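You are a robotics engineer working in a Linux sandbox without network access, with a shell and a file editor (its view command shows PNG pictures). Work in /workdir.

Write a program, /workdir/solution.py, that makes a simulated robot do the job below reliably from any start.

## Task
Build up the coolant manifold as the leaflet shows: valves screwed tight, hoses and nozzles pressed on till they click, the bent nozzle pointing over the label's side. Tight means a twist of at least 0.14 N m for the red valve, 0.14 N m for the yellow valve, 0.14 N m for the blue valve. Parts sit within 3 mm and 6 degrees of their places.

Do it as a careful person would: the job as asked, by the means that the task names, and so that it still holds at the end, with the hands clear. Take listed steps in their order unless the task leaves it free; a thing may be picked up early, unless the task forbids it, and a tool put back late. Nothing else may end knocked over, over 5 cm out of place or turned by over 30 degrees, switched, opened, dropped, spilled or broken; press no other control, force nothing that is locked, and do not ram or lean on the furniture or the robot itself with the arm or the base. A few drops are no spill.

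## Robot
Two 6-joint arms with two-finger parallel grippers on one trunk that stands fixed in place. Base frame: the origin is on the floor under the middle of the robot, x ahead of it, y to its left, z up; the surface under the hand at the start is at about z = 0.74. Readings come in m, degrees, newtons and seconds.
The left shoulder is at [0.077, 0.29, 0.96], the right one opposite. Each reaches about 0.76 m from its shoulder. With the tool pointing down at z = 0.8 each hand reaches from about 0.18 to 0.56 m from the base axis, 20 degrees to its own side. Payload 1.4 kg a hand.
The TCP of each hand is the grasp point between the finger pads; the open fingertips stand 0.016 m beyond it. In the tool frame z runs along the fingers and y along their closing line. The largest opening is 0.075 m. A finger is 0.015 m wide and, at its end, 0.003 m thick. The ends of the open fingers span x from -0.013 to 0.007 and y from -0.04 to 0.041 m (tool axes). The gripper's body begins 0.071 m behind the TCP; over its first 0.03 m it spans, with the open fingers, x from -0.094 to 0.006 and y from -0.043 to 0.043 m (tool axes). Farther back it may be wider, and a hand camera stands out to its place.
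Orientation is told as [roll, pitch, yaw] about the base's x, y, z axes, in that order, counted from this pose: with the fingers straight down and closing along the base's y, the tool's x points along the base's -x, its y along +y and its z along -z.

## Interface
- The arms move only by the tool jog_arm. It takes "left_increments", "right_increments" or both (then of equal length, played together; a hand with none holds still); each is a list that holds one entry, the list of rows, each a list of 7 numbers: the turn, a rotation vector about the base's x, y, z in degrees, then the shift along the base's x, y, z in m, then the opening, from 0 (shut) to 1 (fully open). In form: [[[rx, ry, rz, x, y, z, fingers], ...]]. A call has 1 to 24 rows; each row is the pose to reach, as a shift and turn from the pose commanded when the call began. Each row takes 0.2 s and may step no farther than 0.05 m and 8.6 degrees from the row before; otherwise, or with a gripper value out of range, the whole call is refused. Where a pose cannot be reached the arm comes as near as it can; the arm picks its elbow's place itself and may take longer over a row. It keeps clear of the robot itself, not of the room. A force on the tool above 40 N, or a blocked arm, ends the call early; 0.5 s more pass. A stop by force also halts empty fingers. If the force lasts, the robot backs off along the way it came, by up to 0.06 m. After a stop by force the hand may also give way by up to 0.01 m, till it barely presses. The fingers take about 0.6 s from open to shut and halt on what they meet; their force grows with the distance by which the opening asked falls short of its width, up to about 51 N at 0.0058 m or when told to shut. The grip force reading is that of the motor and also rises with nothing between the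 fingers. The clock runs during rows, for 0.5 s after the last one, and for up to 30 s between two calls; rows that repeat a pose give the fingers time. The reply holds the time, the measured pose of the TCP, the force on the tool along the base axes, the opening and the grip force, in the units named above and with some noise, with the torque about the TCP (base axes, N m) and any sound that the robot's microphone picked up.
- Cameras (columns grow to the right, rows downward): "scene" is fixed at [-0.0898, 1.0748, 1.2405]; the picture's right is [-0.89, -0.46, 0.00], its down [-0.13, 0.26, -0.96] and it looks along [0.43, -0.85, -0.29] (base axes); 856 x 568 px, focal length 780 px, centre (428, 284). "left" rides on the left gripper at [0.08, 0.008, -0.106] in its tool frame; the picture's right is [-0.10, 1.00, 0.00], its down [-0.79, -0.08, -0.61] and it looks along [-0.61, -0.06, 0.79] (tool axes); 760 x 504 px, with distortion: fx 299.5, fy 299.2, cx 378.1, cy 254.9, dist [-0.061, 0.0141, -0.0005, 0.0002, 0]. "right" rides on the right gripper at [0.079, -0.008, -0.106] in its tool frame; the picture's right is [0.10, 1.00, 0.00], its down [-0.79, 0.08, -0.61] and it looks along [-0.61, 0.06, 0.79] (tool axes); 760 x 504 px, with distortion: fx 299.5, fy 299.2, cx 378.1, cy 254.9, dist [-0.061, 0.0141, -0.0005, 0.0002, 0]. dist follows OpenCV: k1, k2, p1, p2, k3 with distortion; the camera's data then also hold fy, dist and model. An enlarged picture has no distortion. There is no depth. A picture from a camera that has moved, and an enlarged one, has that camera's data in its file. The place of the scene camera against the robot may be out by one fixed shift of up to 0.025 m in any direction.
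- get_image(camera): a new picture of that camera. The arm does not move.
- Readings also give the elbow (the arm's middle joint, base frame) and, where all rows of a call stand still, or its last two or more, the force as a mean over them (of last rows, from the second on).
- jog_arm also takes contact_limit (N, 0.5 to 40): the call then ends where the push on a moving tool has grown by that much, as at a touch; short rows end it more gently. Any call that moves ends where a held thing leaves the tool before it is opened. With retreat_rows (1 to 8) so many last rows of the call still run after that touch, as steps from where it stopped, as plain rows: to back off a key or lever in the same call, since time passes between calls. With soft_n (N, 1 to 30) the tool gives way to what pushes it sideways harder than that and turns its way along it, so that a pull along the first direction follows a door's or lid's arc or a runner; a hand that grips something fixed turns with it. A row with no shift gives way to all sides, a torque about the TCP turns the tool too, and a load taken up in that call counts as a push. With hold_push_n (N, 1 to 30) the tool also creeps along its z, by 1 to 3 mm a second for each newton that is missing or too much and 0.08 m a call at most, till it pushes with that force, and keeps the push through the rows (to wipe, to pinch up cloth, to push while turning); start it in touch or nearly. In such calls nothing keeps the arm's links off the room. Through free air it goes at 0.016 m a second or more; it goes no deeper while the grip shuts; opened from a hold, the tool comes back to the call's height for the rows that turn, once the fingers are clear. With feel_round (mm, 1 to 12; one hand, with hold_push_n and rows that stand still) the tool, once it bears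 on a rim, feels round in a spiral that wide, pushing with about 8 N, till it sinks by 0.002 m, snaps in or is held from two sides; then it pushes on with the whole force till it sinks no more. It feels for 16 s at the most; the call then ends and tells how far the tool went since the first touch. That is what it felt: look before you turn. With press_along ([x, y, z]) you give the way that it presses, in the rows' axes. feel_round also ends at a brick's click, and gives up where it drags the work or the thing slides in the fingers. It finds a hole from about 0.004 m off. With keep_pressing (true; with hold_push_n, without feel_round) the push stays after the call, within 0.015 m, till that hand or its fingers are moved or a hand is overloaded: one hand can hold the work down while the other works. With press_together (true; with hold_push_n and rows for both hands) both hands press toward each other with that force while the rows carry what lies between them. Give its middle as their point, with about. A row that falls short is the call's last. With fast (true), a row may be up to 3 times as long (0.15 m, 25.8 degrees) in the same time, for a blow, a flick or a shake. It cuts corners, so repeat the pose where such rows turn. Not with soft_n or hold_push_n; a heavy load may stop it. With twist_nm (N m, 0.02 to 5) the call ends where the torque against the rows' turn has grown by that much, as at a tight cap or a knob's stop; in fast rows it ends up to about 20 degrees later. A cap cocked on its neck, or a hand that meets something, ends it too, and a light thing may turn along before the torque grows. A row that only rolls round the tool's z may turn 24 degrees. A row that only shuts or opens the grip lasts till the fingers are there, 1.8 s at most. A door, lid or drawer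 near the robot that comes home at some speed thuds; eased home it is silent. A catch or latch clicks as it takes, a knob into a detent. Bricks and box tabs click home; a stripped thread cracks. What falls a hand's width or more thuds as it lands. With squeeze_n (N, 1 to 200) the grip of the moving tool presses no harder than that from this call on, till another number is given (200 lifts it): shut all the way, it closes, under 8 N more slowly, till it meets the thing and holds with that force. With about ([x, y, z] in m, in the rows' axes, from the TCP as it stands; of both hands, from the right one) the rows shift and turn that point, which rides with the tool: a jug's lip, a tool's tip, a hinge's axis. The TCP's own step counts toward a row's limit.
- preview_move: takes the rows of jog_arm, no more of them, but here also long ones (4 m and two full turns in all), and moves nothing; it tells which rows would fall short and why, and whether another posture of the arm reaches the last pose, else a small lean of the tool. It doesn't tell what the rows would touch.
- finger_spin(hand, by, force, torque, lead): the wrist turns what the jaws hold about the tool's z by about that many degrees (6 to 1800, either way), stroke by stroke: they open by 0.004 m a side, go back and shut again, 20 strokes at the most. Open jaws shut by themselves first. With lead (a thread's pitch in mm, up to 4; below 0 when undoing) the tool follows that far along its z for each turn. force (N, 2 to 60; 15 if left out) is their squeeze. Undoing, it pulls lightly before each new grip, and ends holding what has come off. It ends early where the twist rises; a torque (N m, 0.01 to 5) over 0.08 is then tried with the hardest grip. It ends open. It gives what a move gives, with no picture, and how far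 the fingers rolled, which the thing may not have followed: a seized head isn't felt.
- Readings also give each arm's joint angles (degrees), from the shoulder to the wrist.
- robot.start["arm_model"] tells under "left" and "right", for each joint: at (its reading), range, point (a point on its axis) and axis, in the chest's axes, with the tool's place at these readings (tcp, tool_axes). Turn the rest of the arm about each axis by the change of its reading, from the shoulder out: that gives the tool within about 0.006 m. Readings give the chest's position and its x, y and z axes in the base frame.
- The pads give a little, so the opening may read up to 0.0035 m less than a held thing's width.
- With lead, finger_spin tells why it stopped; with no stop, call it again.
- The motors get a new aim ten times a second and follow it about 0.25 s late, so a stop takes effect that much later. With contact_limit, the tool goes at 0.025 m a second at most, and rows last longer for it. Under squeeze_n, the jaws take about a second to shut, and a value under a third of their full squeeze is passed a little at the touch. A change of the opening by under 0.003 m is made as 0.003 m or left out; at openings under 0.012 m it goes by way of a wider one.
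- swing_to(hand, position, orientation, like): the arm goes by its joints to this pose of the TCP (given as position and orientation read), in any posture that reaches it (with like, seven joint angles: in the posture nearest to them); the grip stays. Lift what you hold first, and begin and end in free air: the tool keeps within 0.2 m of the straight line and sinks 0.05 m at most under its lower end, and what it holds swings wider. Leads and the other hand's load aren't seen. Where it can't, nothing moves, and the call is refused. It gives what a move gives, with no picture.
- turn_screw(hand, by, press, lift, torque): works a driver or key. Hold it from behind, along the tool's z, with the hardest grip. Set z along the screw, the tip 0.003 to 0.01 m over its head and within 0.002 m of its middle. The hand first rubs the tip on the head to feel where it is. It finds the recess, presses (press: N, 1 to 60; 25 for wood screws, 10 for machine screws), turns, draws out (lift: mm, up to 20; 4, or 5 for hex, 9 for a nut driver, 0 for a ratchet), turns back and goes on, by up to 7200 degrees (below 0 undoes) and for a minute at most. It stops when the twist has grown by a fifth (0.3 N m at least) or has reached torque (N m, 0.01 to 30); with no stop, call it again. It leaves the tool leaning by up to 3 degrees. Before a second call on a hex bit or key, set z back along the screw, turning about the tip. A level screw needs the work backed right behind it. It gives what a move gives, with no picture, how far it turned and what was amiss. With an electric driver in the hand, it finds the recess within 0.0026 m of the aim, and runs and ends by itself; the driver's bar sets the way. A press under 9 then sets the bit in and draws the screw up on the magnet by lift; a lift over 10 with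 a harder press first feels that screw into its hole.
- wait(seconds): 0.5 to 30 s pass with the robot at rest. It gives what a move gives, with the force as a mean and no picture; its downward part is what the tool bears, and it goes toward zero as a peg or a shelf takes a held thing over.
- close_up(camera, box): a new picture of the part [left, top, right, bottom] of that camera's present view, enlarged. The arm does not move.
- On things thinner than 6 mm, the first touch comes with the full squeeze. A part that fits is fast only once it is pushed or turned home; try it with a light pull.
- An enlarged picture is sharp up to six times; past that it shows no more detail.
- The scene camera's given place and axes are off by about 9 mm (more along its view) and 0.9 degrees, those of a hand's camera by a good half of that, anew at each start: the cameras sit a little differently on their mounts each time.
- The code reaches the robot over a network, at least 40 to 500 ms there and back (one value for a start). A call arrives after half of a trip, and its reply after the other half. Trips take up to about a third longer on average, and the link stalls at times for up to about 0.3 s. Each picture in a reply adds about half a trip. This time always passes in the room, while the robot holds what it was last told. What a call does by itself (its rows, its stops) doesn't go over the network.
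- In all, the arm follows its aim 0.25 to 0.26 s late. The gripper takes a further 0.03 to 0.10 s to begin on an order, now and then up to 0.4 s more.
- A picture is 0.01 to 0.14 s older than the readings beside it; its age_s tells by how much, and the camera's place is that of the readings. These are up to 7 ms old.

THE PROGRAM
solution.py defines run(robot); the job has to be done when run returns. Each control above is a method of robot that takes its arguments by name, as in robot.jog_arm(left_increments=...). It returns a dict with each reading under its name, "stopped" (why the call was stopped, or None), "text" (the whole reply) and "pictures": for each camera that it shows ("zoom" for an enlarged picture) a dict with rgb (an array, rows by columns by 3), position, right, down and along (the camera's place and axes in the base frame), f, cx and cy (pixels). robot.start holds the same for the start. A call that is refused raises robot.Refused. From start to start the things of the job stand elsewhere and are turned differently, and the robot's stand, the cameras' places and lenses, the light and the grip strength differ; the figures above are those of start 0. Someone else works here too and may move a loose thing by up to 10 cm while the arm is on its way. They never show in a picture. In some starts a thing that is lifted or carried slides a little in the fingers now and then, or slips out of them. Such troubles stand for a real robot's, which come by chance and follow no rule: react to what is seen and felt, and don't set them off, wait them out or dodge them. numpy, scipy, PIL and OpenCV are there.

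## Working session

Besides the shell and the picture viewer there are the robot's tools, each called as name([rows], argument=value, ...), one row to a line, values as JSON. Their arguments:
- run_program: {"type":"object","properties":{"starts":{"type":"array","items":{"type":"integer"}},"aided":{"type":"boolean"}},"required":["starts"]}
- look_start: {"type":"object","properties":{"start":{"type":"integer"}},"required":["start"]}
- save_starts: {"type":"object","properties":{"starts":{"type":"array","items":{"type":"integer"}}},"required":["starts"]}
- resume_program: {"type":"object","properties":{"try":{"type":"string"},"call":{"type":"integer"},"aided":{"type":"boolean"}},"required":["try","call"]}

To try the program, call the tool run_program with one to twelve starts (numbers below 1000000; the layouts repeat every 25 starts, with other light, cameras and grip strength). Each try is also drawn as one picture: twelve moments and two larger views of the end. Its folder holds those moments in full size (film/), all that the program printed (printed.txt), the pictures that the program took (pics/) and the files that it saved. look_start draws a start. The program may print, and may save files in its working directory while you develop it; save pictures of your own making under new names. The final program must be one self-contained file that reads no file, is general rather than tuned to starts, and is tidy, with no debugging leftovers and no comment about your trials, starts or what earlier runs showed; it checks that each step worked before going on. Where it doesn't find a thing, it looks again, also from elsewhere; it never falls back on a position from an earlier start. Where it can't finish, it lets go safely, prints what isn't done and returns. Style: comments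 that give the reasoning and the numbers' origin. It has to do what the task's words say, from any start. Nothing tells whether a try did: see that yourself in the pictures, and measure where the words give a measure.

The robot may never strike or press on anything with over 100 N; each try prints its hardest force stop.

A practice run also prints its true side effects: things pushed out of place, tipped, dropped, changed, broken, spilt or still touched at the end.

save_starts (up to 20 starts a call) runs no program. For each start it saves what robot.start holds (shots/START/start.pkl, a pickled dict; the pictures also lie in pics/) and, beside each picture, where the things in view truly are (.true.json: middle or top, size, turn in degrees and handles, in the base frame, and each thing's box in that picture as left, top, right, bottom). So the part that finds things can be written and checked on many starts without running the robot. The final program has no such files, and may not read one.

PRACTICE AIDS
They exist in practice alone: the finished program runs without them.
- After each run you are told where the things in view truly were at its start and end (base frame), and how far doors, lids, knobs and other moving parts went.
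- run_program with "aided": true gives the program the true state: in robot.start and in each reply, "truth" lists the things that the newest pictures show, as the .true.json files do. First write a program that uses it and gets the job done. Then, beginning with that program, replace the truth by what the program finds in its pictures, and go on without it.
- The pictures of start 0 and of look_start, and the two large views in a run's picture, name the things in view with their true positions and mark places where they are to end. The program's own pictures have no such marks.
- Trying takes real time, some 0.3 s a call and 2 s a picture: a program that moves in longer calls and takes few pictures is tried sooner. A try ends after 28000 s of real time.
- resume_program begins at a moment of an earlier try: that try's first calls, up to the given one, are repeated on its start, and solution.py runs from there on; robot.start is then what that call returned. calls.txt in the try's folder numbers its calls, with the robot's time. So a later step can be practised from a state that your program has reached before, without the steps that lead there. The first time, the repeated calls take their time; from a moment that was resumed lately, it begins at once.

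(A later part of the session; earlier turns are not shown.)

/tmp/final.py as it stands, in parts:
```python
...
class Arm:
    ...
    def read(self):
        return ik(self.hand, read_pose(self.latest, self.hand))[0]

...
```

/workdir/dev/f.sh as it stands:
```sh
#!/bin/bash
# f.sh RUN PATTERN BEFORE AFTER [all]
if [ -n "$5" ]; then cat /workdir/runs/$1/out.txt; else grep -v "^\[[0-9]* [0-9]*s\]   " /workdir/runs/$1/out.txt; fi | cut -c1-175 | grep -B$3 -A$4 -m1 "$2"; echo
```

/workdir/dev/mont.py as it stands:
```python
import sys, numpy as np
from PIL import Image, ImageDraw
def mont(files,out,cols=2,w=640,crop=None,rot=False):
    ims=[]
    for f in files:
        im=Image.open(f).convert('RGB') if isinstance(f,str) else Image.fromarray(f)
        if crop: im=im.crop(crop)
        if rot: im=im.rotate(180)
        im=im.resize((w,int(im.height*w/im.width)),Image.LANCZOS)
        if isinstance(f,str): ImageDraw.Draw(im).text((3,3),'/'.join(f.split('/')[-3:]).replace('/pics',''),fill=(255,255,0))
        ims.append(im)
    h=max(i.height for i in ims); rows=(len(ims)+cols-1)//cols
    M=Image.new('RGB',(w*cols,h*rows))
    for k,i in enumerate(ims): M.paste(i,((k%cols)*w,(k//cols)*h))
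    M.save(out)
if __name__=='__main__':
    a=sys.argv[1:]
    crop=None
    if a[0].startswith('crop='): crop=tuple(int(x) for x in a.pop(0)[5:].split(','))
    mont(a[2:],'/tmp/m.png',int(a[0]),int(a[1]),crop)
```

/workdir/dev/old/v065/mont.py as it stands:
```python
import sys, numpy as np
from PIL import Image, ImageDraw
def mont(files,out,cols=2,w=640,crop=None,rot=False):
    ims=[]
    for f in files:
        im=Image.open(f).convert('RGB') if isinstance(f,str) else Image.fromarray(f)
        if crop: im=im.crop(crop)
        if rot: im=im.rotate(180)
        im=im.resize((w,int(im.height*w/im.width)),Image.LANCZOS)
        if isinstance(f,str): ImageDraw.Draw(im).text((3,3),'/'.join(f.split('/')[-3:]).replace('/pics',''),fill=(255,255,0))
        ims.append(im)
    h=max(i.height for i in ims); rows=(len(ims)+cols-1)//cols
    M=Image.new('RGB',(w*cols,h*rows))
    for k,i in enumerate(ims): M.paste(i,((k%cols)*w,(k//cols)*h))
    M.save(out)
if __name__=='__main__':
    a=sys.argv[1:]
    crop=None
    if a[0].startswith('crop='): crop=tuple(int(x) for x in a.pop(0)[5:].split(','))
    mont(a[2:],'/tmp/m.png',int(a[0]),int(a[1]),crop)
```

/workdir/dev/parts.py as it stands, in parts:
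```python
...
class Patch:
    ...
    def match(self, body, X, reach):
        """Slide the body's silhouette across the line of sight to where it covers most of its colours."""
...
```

```bash
cd /workdir/dev; ./f.sh 068_start823 "fingers missed the jet" 12 75; cat parts.py
```

```text
[435 997s] gauge [0.97 0.78 1.  ] [-0.9  0.6  2.2] [-0.1  0.   1.3] tilt 0.1 turn -19.7
[444 1011s] gauge [0.98 0.8  1.  ] [-0.8  0.4  1. ] [-0.1 -0.1  0.1] tilt 0.1 turn -20.1
[445 1014s] next jet nozzle None 15
[445 1014s] aside jet nozzle 16.8 1.2
[448 1025s] sight jet nozzle True [0.8  0.99 1.  ] [ 7.5  4.1 -2.5] tilt 105 z 744.8
[448 1025s] drag jet nozzle right 1.2 [-58.11  14.95   0.  ] q [  7.  72.  70. -20.  19. 101.]
[454 1037s] doubt [0.87 0.35 1.  ]
[454 1037s] sight jet nozzle True [0.81 0.95 1.  ] [ -1.3 -17.8  -0.6] tilt 105 z 744.2
[454 1037s] next jet nozzle None 15
[454 1037s] aside jet nozzle 8.2 None
[456 1045s] sight jet nozzle True [0.72 0.85 1.  ] [-3.1 -4.7  1.7] tilt 104 z 745.9
[456 1045s] pick jet nozzle right cost 8.3 gap 0.059 slant 0 lean 100 skew 0 q [ 5. 65. 63. 11.  3.  5.]
[464 1060s] TROUBLE the fingers missed the jet nozzle
[464 1060s] next jet nozzle None 10
[464 1060s] aside jet nozzle 8.2 None
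[466 1063s] doubt [-1.  0.  1.]
[466 1063s] sight jet nozzle False [-1.  0.  1.] [-21.6 -13.1   0. ] tilt 104 z 745.9
[466 1063s] TROUBLE the jet nozzle is not where it was
[470 1071s] found jet nozzle [ 756.89 -164.38  747.6 ] [74.53 82.53  1.67] [  0.71   1.   204.9 ]
[470 1071s] next jet nozzle None 10
[470 1071s] aside jet nozzle 37.2 1.6
[472 1078s] sight jet nozzle True [0.75 0.88 1.  ] [ 9.6  6.2 -4.5] tilt 104 z 743.2
[472 1078s] drag jet nozzle right 7.5 [-58.83 -11.81   0.  ] q [  9.  91.  40. -23.  -3.  89.]
[478 1089s] sight jet nozzle True [0.76 0.96 1.  ] [ 9.5 -1.1  0.1] tilt 105 z 743.3
[478 1089s] next jet nozzle None 15
[478 1089s] aside jet nozzle 19.7 1.2
[480 1093s] sight jet nozzle True [0.79 0.9  1.  ] [-0.7  0.1  0.8] tilt 105 z 744.1
[480 1093s] drag jet nozzle right 1.2 [-58.87 -11.58   0.  ] q [  8.  78.  57. -15.  -2.  89.]
[487 1107s] sight jet nozzle True [0.81 0.97 1.  ] [12.8 -2.   0.2] tilt 105 z 744.4
[487 1107s] next jet nozzle None 15
[487 1107s] aside jet nozzle 8.3 1.2
[489 1114s] sight jet nozzle True [0.74 0.94 1.  ] [-1.4  0.6  0.7] tilt 105 z 745.0
[489 1114s] pick jet nozzle right cost 8.4 gap 0.059 slant 1 lean 100 skew 0 q [  9.  71.  54.  10. -10.  -8.]
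[497 1128s] TROUBLE the fingers missed the jet nozzle
[497 1128s] next jet nozzle None 10
[497 1128s] aside jet nozzle 8.3 1.2
[499 1135s] doubt [-0.87  0.    0.35]
[499 1135s] sight jet nozzle False [-0.87  0.    0.35] [ 24.4 -20.7   0. ] tilt 105 z 745.0
[499 1135s] TROUBLE the jet nozzle is not where it was
[503 1144s] found jet nozzle [ 738.39 -189.75  747.23] [ 34.1  -12.81   2.2 ] [  0.73   1.   201.53]
[503 1144s] next jet nozzle 47.0 10
[503 1144s] aside jet nozzle 17.1 1.2
[504 1151s] travel missed [-0.41  0.32  0.25 -0.2   0.05  0.09] [-3.  -0.8  1. ]
[507 1154s] sight jet nozzle True [0.73 0.89 1.  ] [ 7.   7.5 -2.4] tilt 104 z 744.8
[507 1154s] drag jet nozzle right 1.3 [-60.     0.26   0.  ] q [  9.  80.  53. -12.   8.  95.]
[513 1166s] doubt [-0.57  0.04  1.  ]
[513 1166s] sight jet nozzle False [-0.46  0.05  1.  ] [ 21.6 -18.7   1. ] tilt 106 z 745.8
[513 1166s] TROUBLE the jet nozzle is not where it was
[517 1175s] found jet nozzle [ 743.27 -207.86  747.51] [ 39.88 -25.83   2.67] [  0.78   1.   226.91]
[517 1175s] next jet nozzle None 15
[517 1175s] aside jet nozzle 12.5 1.2
[518 1181s] travel missed [-0.14  0.43 -2.32 -0.28 -0.3   0.08] [ 0.4 -0.3  1.4]
[521 1184s] doubt [0.69 0.93 1.  ]
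[521 1184s] sight jet nozzle True [0.77 0.94 1.  ] [ 9.5  1.7 -2.1] tilt 104 z 745.4
[521 1184s] TROUBLE the jet nozzle is harder to take than it seemed
[521 1184s] next jet nozzle None 10
[521 1184s] aside jet nozzle 16.5 1.6
[524 1193s] doubt [0.7  0.92 1.  ]
[524 1193s] sight jet nozzle True [0.7  0.92 1.  ] [ 0.4  4.3 -2.5] tilt 104 z 742.8
[524 1193s] drag jet nozzle right 1.7 [-58.7   12.41   0.  ] q [ 10.  84.  50. -21.  20.  98.]
[531 1207s] sight jet nozzle True [0.77 0.91 1.  ] [18.2 -6.1  0.6] tilt 103 z 743.4
[531 1207s] next jet nozzle 37.1 15
[531 1207s] aside jet nozzle 16.2 1.2
[533 1211s] sight jet nozzle True [0.76 0.9  1.  ] [-0.4 -1.3  0.7] tilt 104 z 744.1
[533 1211s] drag jet nozzle right 1.2 [-59.98   1.62   0.  ] q [  8.  76.  62. -17.   8.  95.]
[540 1224s] sight jet nozzle True [0.79 0.96 1.  ] [18.7 -2.3  0. ] tilt 104 z 744.1
[540 1224s] next jet nozzle 29.1 15
[540 1224s] aside jet nozzle 8.2 1.2
[542 1232s] sight jet nozzle True [0.76 0.86 1.  ] [-0.9 -1.   1. ] tilt 105 z 745.1
[542 1232s] pick jet nozzle right cost 8.4 gap 0.059 slant 0 lean 100 skew 0 q [11. 70. 56. 10. 11. 11.]
[548 1244s] lay jet nozzle [ 270.   -160.    748.48] heading -45 q [ 34.  22. 135.  19.  -5. -20.]
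[555 1262s] next jet nozzle 3.2 27
[557 1268s] sight jet nozzle True [0.78 1.   1.  ] [4.9 1.2 2.2] tilt 105 z 750.2
[557 1268s] pick jet nozzle right cost 4.6 gap 0.036 slant 0 lean 70 skew 0 q [ 11.  41. 120.  41. -28.  49.]
[565 1281s] held jet nozzle 1.0 [ 0.2  0.   0.7 -0.5  0.2 -0.3] gap 0.0211
[565 1281s] put jet nozzle [0.21] [20.]
[568 1289s] held jet nozzle 0.79 [ 0.2 -0.   0.   0.2  0.  -0. ] gap 0.0211
[571 1293s] held jet nozzle 0.84 [-0.  0. -0. -0. -0.  0.] gap 0.0211
[580 1308s] gauge [0.76 0.43 1.  ] [-0.  -0.3  0. ] [ 0.1 -0.1  0.1] tilt 0.9 turn 18.2
[581 1311s] next fan nozzle 7.9 15
[583 1318s] doubt [0.84 0.98 1.  ]
[583 1318s] sight fan nozzle True [0.84 0.98 1.  ] [5.2 3.  3.8] tilt 104 z 750.7
[583 1318s] pick fan nozzle right cost 8.4 gap 0.036 slant 0 lean 85 skew 0 q [ 40.  46.  98.  46.  16. -58.]
[592 1333s] held fan nozzle 0.92 [-0.3 -2.2 -0.9 -0.2  0.5 -0.1] gap 0.0213
[592 1333s] put fan nozzle [1.8] [30.]
[595 1340s] held fan nozzle 0.94 [ 1.1 -0.  -0.   0.2  0.   0. ] gap 0.0213
[598 1344s] held fan nozzle 0.87 [-0. -0. -0. -0.  0.  0.] gap 0.0213
[607 1362s] above fan nozzle left 10.0 -40.0 -125.0 35.0

from calib import *
#BEGIN

# ---- Finding the parts ---------------------------------------------------------------------------------------------------

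class Kind:
    """A part: its shape, and how it lies on a level top (tilt of its axis, height of its middle, turns about its axis),
    which follows from its shape. rests are all its ways of lying or standing; a hose may stand on its 12 mm board."""

    def __init__(self, name, body, colour, length, tilt, height, rolls=(0,)):
        self.name, self.body, self.colour, self.length = name, body, colour, length / 1000
        self.family = name.split()[1]
        self.round = self.family != 'nozzle' or colour == 'red'
        self.points = np.vstack([points for points, _ in body])
        self.middle = np.array([0, 0, self.length / 2])
        self.tilt, self.height, self.rolls = tilt, TABLE + height / 1000, rolls
        self.rests = [pose(rot([0, 0, heading]) @ rot([0, tilt, 0]) @ rot([0, 0, roll]), self.height * UP)
                      @ pose(p=-self.middle) for heading in range(0, 360, 12) for roll in rolls]
        if self.family != 'valve':
            self.rests += [pose(rot([0, 0, heading]), [0, 0, TABLE + (0.012 if self.family == 'hose' else 0)])
                           for heading in range(0, 1 if self.round else 360, 20)]


# In the leaflet's order. The first valve, hose and nozzle make one column, and so on.
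VALVES = [Kind(colour + ' valve', valve(colour), colour, 61, 97, 13) for colour in COLOURS]
HOSES = [Kind(name + ' hose', hose(links), 'grey', 27.5 + 16 * links, 90, 11)
         for name, links in (('long', 4), ('short', 2), ('medium', 3))]
NOZZLES = [Kind('jet nozzle', nozzle('red'), 'red', 45, 104, 8), Kind('fan nozzle', nozzle('yellow'), 'yellow', 43, 104, 9),
           Kind('bent nozzle', nozzle('blue'), 'blue', 38, 100, 9.5, (105, -105))]
KINDS = VALVES + HOSES + NOZZLES


def evidence(view, colour):
    """How much each pixel looks like this colour of part; hoses are told from paper and steel by being dark."""
    if colour != 'grey':
        return view.map(colour)
    if 'hose' not in view.maps:
        view.maps['hose'] = view.map('grey') * ramp(view.smooth[..., 1] / view.bench_level, 1.3, 1.05).astype(np.float32)
    return view.maps['hose']


class Patch:
    """The surroundings of one spot, as a camera aimed straight at it would show them, at 1.25 mm a pixel."""

    def __init__(self, view, spot, hidden, half=64):
        self.view = view
        self.axes = Rotation.align_vectors([unit(spot)], [UP])[0].as_matrix()
        self.f, self.half = norm(spot) / 0.00125, half
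        self.uv = view.project(self.ray(np.stack(np.meshgrid(*[np.arange(2 * half + 1)] * 2), -1)))
        self.seen = (view.inside(self.uv) & (sample(hidden, self.uv) == 0)).astype(np.float32)
        self.maps = {}

    def ray(self, uv):
        return np.concatenate([(uv - self.half) / self.f, np.ones_like(uv[..., :1])], -1) @ self.axes.T

    def project(self, P):
        P = P @ self.axes
        return P[..., :2] / P[..., 2:] * self.f + self.half

    def gain(self, colour):
        """+1 where a pixel has the colour, -1 where it has not, 0 where it is hidden."""
        if colour not in self.maps:
            self.maps[colour] = (2 * sample(evidence(self.view, colour), self.uv) - 1) * self.seen
        return self.maps[colour]

    def stencils(self, body, X):
        """The body's silhouette, colour by colour; its pieces are drawn from the farthest to the nearest."""
        masks = {}
        for points, colour in sorted(body, key=lambda piece: -apply(X, piece[0].mean(0))[2]):
            uv = self.project(apply(X, points))
            for other in masks.values():
                draw(other, uv, 0)
            draw(masks.setdefault(colour or 'brass', np.zeros(self.seen.shape, np.uint8)), uv)
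        return masks

    def match(self, body, X, reach):
        """Slide the body's silhouette across the line of sight to where it covers most of its colours."""
        masks = self.stencils(body, X)
        x, y, w, h = cv2.boundingRect(sum(masks.values()))
        if not w:
            return -np.inf, X
        score = sum(cv2.matchTemplate(np.pad(self.gain(colour), reach)[y:y + h + 2 * reach, x:x + w + 2 * reach],
                                      mask[y:y + h, x:x + w].astype(np.float32), cv2.TM_CCORR)
                    for colour, mask in masks.items())
        _, best, _, at = cv2.minMaxLoc(score)
        return best, shifted(X, self.axes[:, :2] @ (np.array(at) - reach) * 0.00125)

    def slide(self, kind, T, reach):
        """The same for a part at T in the base frame, which stays at its height."""
        C = self.view.camera
        score, X = self.match(kind.body, inv(C) @ T, reach)
        middle = apply(X, kind.middle)
        scale = (apply(T, kind.middle)[2] - C[2, 3]) / min(C[2, :3] @ middle, -0.001)
        return score, shifted(X, middle * (np.clip(scale, 0.8, 1.25) - 1))

    def spill(self, kind, X):
        """Pixels of the part's colour from 2 to 6 mm outside its silhouette: many, if it is a piece of a larger thing."""
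        whole = sum(self.stencils(kind.body, X).values())
        return (self.gain(kind.colour)[grown(whole, 5) > grown(whole, 2)] > 0).sum()

    def judge(self, body, X):
        """Pixels explained, their share of the visible silhouette, and the share of the silhouette that is visible."""
        masks = self.stencils(body, X)
        score = sum((self.gain(colour) * mask).sum() for colour, mask in masks.items())
        whole = sum(masks.values())
        seen = (whole * self.seen).sum()
        return score, score / max(seen, 1), seen / max(whole.sum(), 1)


class Sighting:
    """One reading of a part's pose in a picture. A true one has some 0.8 of its outline on edges and of its silhouette
    covered by its colour; a false one seldom has half of both, unless most of it is hidden."""

    def __init__(self, kind, view, X, edges, score, cover, visible):
        self.kind, self.view, self.X = kind, view, X
        self.edges, self.score, self.cover, self.visible = edges, score, cover, visible
        self.merit, self.support = score * (0.25 + edges), 0.0
        self.good = min(cover, edges) > (0.55 if visible > 0.5 else 0.68) and visible > 0.25

    @property
    def pose(self):
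        return self.view.camera @ self.X

    @property
    def middle(self):
        return apply(self.pose, self.kind.middle)

    def compare(self, views):
        """Add up what this reading explains in all these pictures, near ones counting most; it may be 4 mm off in each."""
        T, total, weights = self.pose, 0.0, 1.0
        for view, hidden in views:
            X = inv(view.camera) @ T
            middle = apply(X, self.kind.middle)
            if middle[2] > 0.1 and view.inside(view.project(middle), 5):
                patch = Patch(view, middle, hidden, 48)
                score, X = patch.match(self.kind.body, X, 4)
                weight = min(1, 0.35 / middle[2]) ** 2
                total += weight * max(0, score - 1.5 * patch.spill(self.kind, X))
                weights += weight * patch.judge(self.kind.body, X)[2]
        self.support = total / weights * ramp(self.edges, 0.4, 1.0) * (1 + 0.3 * self.visible)

    def covered_by(self, other):
        """Whether the other part, if it is there, accounts for the pixels that this reading comes from."""
        X = inv(self.view.camera) @ other.pose
        if norm(np.cross(apply(X, other.kind.middle), unit(apply(self.X, self.kind.middle)))) > 0.07:
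            return False
        own = silhouette(self.view, self.kind.body, self.X)
        return (own & grown(silhouette(self.view, other.kind.body, X), 4)).sum() > 0.45 * own.sum()


def refine(kind, view, X, hidden, degrees=8, metres=0.005, first=4.0):
    """Fit the part's outline, starting from X, which is known to these degrees and metres in the base's axes. Edges are
    first sought within so many mm."""
    middle = apply(X, kind.middle)
    axes = np.kron(np.eye(2), (view.camera @ X)[:3, :3])
    prior = axes.T @ spread(degrees, metres) @ axes
    if kind.round:
        prior[2], prior[:, 2], prior[2, 2] = 0, 0, 1e-8
    per_mm = view.f[0] / middle[2] / 1000
    reaches = [max(3, round(mm * per_mm)) for mm in first * np.array([1, 1, 0.6, 0.4, 0.25, 0.1, 0])]
    centred = pose(p=kind.middle)
    X, _, edges = fit(view, hidden, placed(kind.body, inv(centred)), X @ centred, prior, reaches)
    X = X @ inv(centred)
    return Sighting(kind, view, X, edges, *Patch(view, middle, hidden).judge(kind.body, X))


def identify(view, uv, kinds, hidden):
    """Those of these kinds of part, lying or standing, that best explain what the picture shows round this pixel."""
    C = view.camera
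    patch = Patch(view, apply(inv(C), view.onto(uv, TABLE + 0.011)), hidden)
    sightings = []
    for kind in kinds:
        tries = []
        for rest in kind.rests:
            middle = apply(rest, kind.middle)
            tries.append(patch.slide(kind, shifted(rest, view.onto(uv, middle[2]) - middle), 20))
        tries.sort(key=lambda entry: -entry[0])
        # Only the three best poses that differ by 30 degrees or more are worth fitting.
        taken = []
        for score, X in tries:
            same = [X[:3, 2] @ Y[:3, 2] > 0.85 and (kind.round or X[:3, 0] @ Y[:3, 0] > 0.7) for Y in taken]
            if score > max(80, 0.7 * tries[0][0]) and len(taken) < 3 and not any(same):
                taken.append(X)
        sightings += [refine(kind, view, X, hidden) for X in taken]
    best = max([seen.merit for seen in sightings], default=0)
    return [seen for seen in sightings if seen.merit > 0.55 * best and seen.cover > 0.4 and seen.edges > 0.45]


def on_seat(view, hidden, kind, poses):
    """The reading, if there is one, that the part stands at one of these poses."""
    X = [inv(view.camera) @ T for T in poses]
    if not X or not view.inside(view.project(apply(X[0], kind.middle)), 10):
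        return []
    patch = Patch(view, apply(X[0], kind.middle), hidden)
    X = max((patch.match(kind.body, start, 4) for start in X), key=lambda tried: tried[0])[1]
    seen = refine(kind, view, X, hidden, degrees=[4, 4, 10], metres=0.003)
    return [seen] if seen.cover > 0.4 and seen.edges > 0.45 else []


def spots(view, colour, hidden):
    """Pixels in the middle of part-sized patches (150 to 6000 square mm) of this colour that border on the bench."""
    C = view.camera
    per_mm = view.f[0] / norm(view.onto(view.size / 2, TABLE) - C[:3, 3]) / 1000
    mask = ((evidence(view, colour) > 0.5) & (hidden == 0)).astype(np.uint8)
    mask = cv2.morphologyEx(mask, cv2.MORPH_OPEN, np.ones((max(3, round(3 * per_mm)),) * 2, np.uint8))
    _, labels, stats, centres = cv2.connectedComponentsWithStats(mask)
    found = []
    for k in np.nonzero(stats[1:, 4] > 40)[0] + 1:
        P = view.onto(centres[k], TABLE + 0.011)
        scale = view.f[0] / apply(inv(C), P)[2] / 1000
        if 150 < stats[k, 4] / scale ** 2 < 6000 and norm(P - C[:3, 3]) < 0.6:
            own = (labels == k).astype(np.uint8)
            rim = (grown(own, 5 * scale) > grown(own, 2 * scale)) & (hidden == 0)
            if rim.any() and view.map('bench')[rim].mean() > 0.3:
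                found.append(centres[k])
    return found


def find_parts(views, kinds, seats=None):
    """The poses of these kinds of part in (view, hidden pixels) pairs. One picture can't tell a standing hose from
    one that lies pointing away, so every reading of every picture is held against all the other pictures."""
    found = {}
    for colour in sorted({kind.colour for kind in kinds}):
        alike = [kind for kind in kinds if kind.colour == colour]
        sightings = [seen for view, hidden in views for uv in spots(view, colour, hidden)
                     for seen in identify(view, uv, alike, hidden)]
        for (view, hidden), kind in itertools.product(views, alike):
            sightings += on_seat(view, hidden, kind, (seats or {}).get(kind, []))
        for seen in sightings:
            seen.compare(views)
        sightings.sort(key=lambda seen: -seen.support)
        # Each kind takes its best reading that no other has taken; of all orders of choosing, the best in sum wins.
        best = 0, {}
        for order in itertools.permutations(alike):
            chosen = {}
            for kind in order:
                for seen in sightings:
                    if seen.kind is kind and seen.support > 0 and not any(
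                            seen.covered_by(other) or other.covered_by(seen) for other in chosen.values()):
                        chosen[kind] = seen
                        break
            best = max(best, (sum(seen.support for seen in chosen.values()), chosen), key=lambda entry: entry[0])
        found.update(best[1])
    return found
```

```bash
cd /workdir; ls runs/068_start812 | grep -E "^(v5[67]|ck_)" | tr '\n' ' '; r=runs/068_start812; python3 dev/mont.py 2 760 $r/v572_search.jpg $r/v574_sight.jpg $r/v578_search.jpg $r/v580_sight.jpg; ls $r/pics | tail -70 | head -12
```

```text
ck_049.pkl ck_096.pkl ck_141.pkl ck_162.pkl ck_189.pkl ck_230.pkl ck_249.pkl ck_260.pkl ck_265.pkl ck_286.pkl ck_317.pkl ck_355.pkl ck_383.pkl ck_395.pkl ck_412.pkl ck_439.pkl ck_454.pkl ck_479.pkl ck_496.pkl ck_512.pkl ck_540.pkl ck_556.pkl ck_567.pkl ck_572.pkl ck_574.pkl ck_578.pkl ck_580.pkl ck_584.pkl ck_586.pkl ck_590.pkl ck_592.pkl ck_596.pkl ck_598.pkl ck_602.pkl ck_604.pkl ck_608.pkl ck_610.pkl ck_614.pkl ck_616.pkl ck_620.pkl ck_622.pkl ck_626.pkl ck_628.pkl ck_632.pkl ck_634.pkl ck_638.pkl ck_640.pkl ck_644.pkl ck_646.pkl ck_650.pkl ck_652.pkl v566_held.jpg v570_search.jpg v572_search.jpg v574_sight.jpg v576_search.jpg v578_search.jpg 637_right.json
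637_right.png
639_zoom.json
639_zoom.png
641_right.json
641_right.png
643_right.json
643_right.png
646_zoom.json
646_zoom.png
648_right.json
648_right.png
```

View /tmp/m.png

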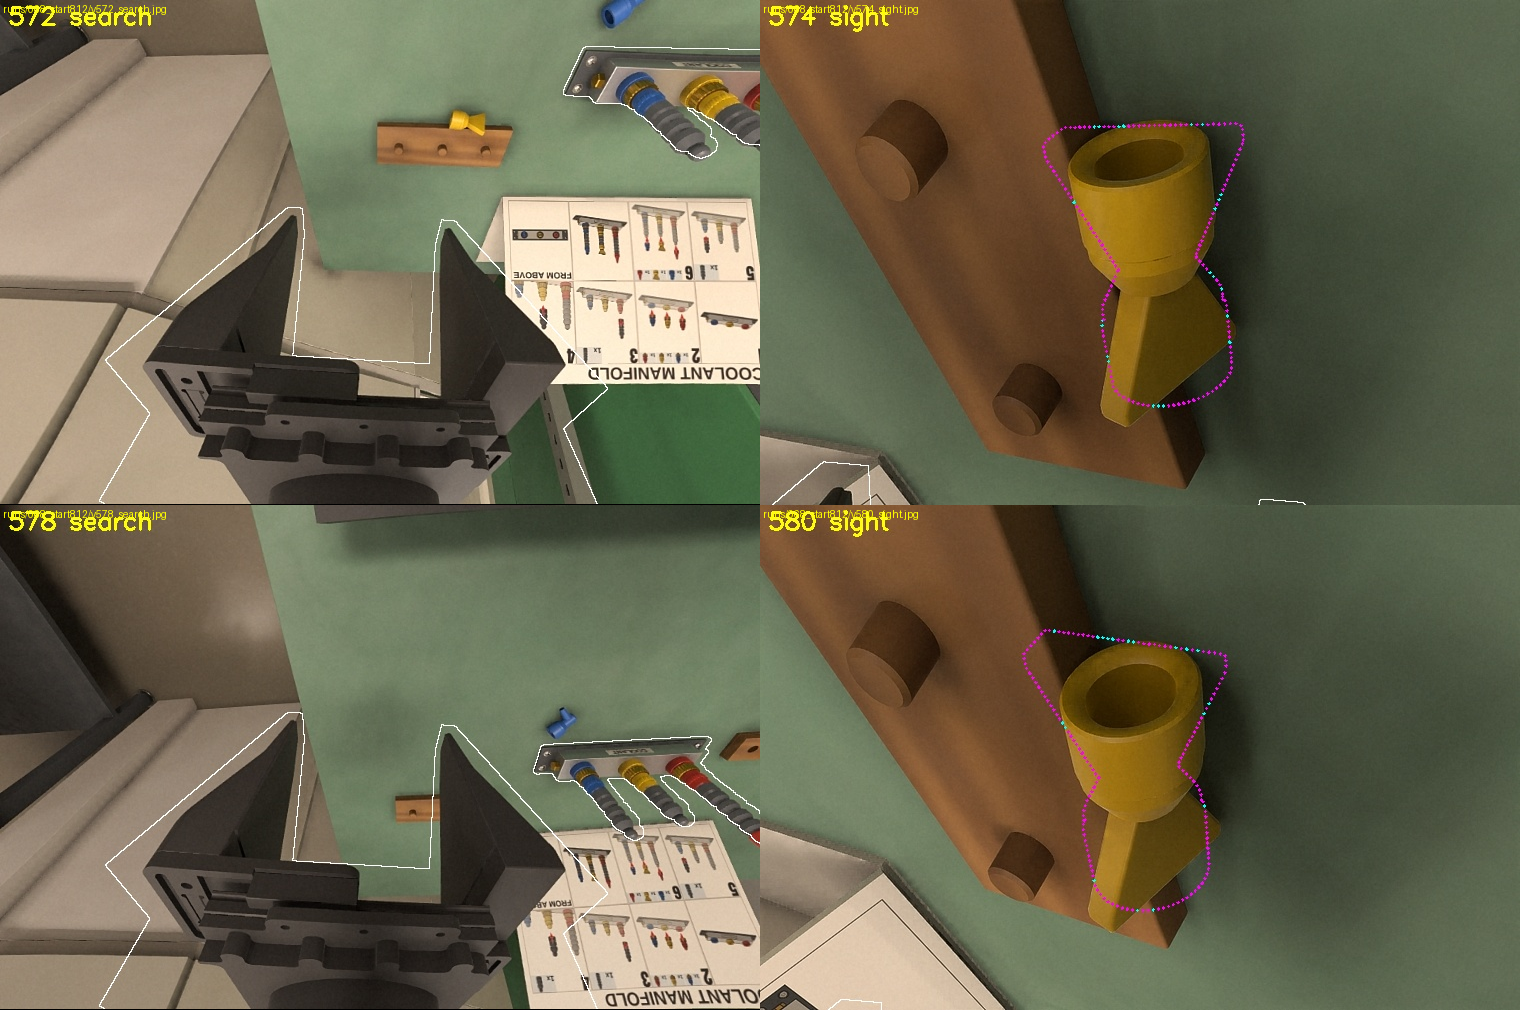

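```bash
cd /workdir; r=runs/068_start823; ls $r | grep -E "^v(45|46|49|54)" | tr '\n' ' '; grep -A12 -E "^\[(456|489|542) .*pick" $r/out.txt | cut -c1-150; python3 - <<'E'
import glob,re
for d in sorted(glob.glob('/workdir/runs/0[456]*_start*')):
    try: L=open(d+'/out.txt').read().split('\n')
    except: continue
    L=[re.sub(r'^\[\d+ \d+s\] ','',l) for l in L]
    for i,l in enumerate(L):
        m=re.match(r'pick (.*) (left|right) cost ([\d.]+) gap ([\d.]+)',l)
        if m and float(m[4])>0.0505 and 'skew 0' in l:
            out='?'
            for k in L[i+1:]:
                if k.startswith('TROUBLE'): out=k[8:]; break
                if k.startswith('lay '): out='lay'; break
            print(d.split('/')[-1],l[:110],'->',out)
E
```

```text
v454_sight.jpg v456_sight.jpg v466_sight.jpg v468_search.jpg v499_sight.jpg v540_sight.jpg v542_sight.jpg [456 1045s] pick jet nozzle right cost 8.3 gap 0.059 slant 0 lean 100 skew 0 q [ 5. 65. 63. 11.  3.  5.]
[458 1049s]   down [-0.5 -0.4 -0.6]  [-1.3 -0.5  0.2]
[459 1051s]   down [ 0.8 -1.  -1.7]  [0.1 0.6 2. ]
[461 1054s]   down [-0.2  0.4 -3.4]  [-3.2 -0.2  1.4]
[462 1056s]   shut 0.0 0.045 [ 1.7  0.2 -2.1] [-1.6  0.3 -0.2]
[464 1060s] TROUBLE the fingers missed the jet nozzle
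[464 1060s] next jet nozzle None 10
[464 1060s] aside jet nozzle 8.2 None
[466 1063s] doubt [-1.  0.  1.]
[466 1063s] sight jet nozzle False [-1.  0.  1.] [-21.6 -13.1   0. ] tilt 104 z 745.9
[466 1063s] TROUBLE the jet nozzle is not where it was
[470 1071s] found jet nozzle [ 756.89 -164.38  747.6 ] [74.53 82.53  1.67] [  0.71   1.   204.9 ]
[470 1071s] next jet nozzle None 10
--
[489 1114s] pick jet nozzle right cost 8.4 gap 0.059 slant 1 lean 100 skew 0 q [  9.  71.  54.  10. -10.  -8.]
[491 1118s]   down [0.2 0.6 1.2]  [ 0.4 -0.1  0.6]
[492 1120s]   down [-3.1  0.4 -4.5]  [-0.8  0.2  0.2]
[494 1123s]   down [2.  0.7 0.5]  [-2.5 -0.3  1. ]
[495 1125s]   shut 0.0 0.045 [4.5 0.4 1.9] [-0.6  0.2 -0.6]
[497 1128s] TROUBLE the fingers missed the jet nozzle
[497 1128s] next jet nozzle None 10
[497 1128s] aside jet nozzle 8.3 1.2
[499 1135s] doubt [-0.87  0.    0.35]
[499 1135s] sight jet nozzle False [-0.87  0.    0.35] [ 24.4 -20.7   0. ] tilt 105 z 745.0
[499 1135s] TROUBLE the jet nozzle is not where it was
[503 1144s] found jet nozzle [ 738.39 -189.75  747.23] [ 34.1  -12.81   2.2 ] [  0.73   1.   201.53]
[503 1144s] next jet nozzle 47.0 10
--
[542 1232s] pick jet nozzle right cost 8.4 gap 0.059 slant 0 lean 100 skew 0 q [11. 70. 56. 10. 11. 11.]
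[543 1234s]   down [0.  0.3 0.3]  [0.7 0.  0.5]
[544 1236s]   down [0.6 1.1 2.5]  [0.  0.4 0.1]
[546 1239s]   down [-0.7 -1.1 -2.1]  [-0.3 -0.6  0.8]
[547 1241s]   shut 0.0446 0.045 [ 0.5 -0.7 -2.3] [ 1.  -0.9  2.3]
[548 1244s] lay jet nozzle [ 270.   -160.    748.48] heading -45 q [ 34.  22. 135.  19.  -5. -20.]
[552 1257s]   laid [-1.1 -0.4  2.3] [-0.4  0.2  4.8]
[555 1262s] next jet nozzle 3.2 27
[557 1268s] sight jet nozzle True [0.78 1.   1.  ] [4.9 1.2 2.2] tilt 105 z 750.2
[557 1268s] pick jet nozzle right cost 4.6 gap 0.036 slant 0 lean 70 skew 0 q [ 11.  41. 120.  41. -28.  49.]
[559 1272s]   down [ 0.4 -1.3 -1. ]  [-0.1 -0.7  1. ]
[560 1274s]   down [ 0.3 -1.1 -0.6]  [ 1.2 -1.   0. ]
[562 1277s]   down [ 0.7 -0.5 -0. ]  [ 0.1 -1.   0.3]
057_start412 pick short hose left cost 12.8 gap 0.074 slant -7 lean 100 skew 0 q [-38.  37. 125. -25. -17. -27.] -> lay
060_start601 pick bent nozzle right cost 11.9 gap 0.052 slant -1 lean 100 skew 0 q [-15.  73.  48.  21.  -8. -12.] -> lay
060_start610 pick yellow valve right cost 9.1 gap 0.075 slant -4 lean 90 skew 0 q [28. 59. 67. 39. 14. 32.] -> lay
060_start613 pick yellow valve left cost 12.0 gap 0.075 slant -7 lean 100 skew 0 q [-48.  48.  96.   1. -28. -44.] -> lay
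060_start613 pick short hose right cost 12.3 gap 0.074 slant 9 lean 80 skew 0 q [17. 63. 59. 50. -6. 24.] -> lay
064_start605 pick fan nozzle right cost 20.6 gap 0.057 slant -7 lean 100 skew 0 q [ 0. 76. 42. 24. 13.  5.] -> lay
064_start609 pick jet nozzle right cost 10.8 gap 0.059 slant 0 lean 100 skew 0 q [ 7. 76. 44. 17. 19. 20.] -> lay
064_start635 pick yellow valve right cost 9.4 gap 0.075 slant -3 lean 90 skew 0 q [28. 55. 76. 28. 16. 31.] -> lay
064_start638 pick yellow valve left cost 12.9 gap 0.075 slant -7 lean 100 skew 0 q [-48.  48.  97.   1. -27. -45.] -> lay
064_start638 pick short hose right cost 12.5 gap 0.074 slant 8 lean 80 skew 0 q [17. 64. 57. 51. -5. 24.] -> lay
065_start701 pick bent nozzle right cost 11.5 gap 0.052 slant -1 lean 100 skew 0 q [-15.  73.  47.  21.  -8. -12.] -> lay
065_start712 pick short hose left cost 11.5 gap 0.074 slant -7 lean 80 skew 0 q [-40.  38. 128. -32. -25. -31.] -> lay
065_start714 pick bent nozzle right cost 12.1 gap 0.052 slant 2 lean 90 skew 0 q [ 30.  31. 138. -33.  16.  19.] -> lay
068_start809 pick jet nozzle right cost 8.3 gap 0.059 slant 1 lean 100 skew 0 q [ 2. 66. 61. 18. -4. -4.] -> lay
068_start810 pick yellow valve right cost 9.9 gap 0.075 slant 2 lean 100 skew 0 q [25. 57. 73. 31.  4. 19.] -> lay
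068_start812 pick short hose left cost 12.6 gap 0.074 slant -4 lean 100 skew 0 q [-39.  37. 123. -21. -21. -28.] -> lay
068_start813 pick yellow valve left cost 12.6 gap 0.075 slant -7 lean 100 skew 0 q [-48.  49.  96.   1. -28. -44.] -> lay
068_start813 pick short hose right cost 12.0 gap 0.074 slant 8 lean 80 skew 0 q [17. 63. 59. 50. -6. 24.] -> lay
068_start823 pick jet nozzle right cost 8.3 gap 0.059 slant 0 lean 100 skew 0 q [ 5. 65. 63. 11.  3.  5.] -> the fingers missed the jet nozzle
068_start823 pick jet nozzle right cost 8.4 gap 0.059 slant 1 lean 100 skew 0 q [  9.  71.  54.  10. -10.  -8.] -> the fingers missed the jet nozzle
068_start823 pick jet nozzle right cost 8.4 gap 0.059 slant 0 lean 100 skew 0 q [11. 70. 56. 10. 11. 11.] -> lay
```

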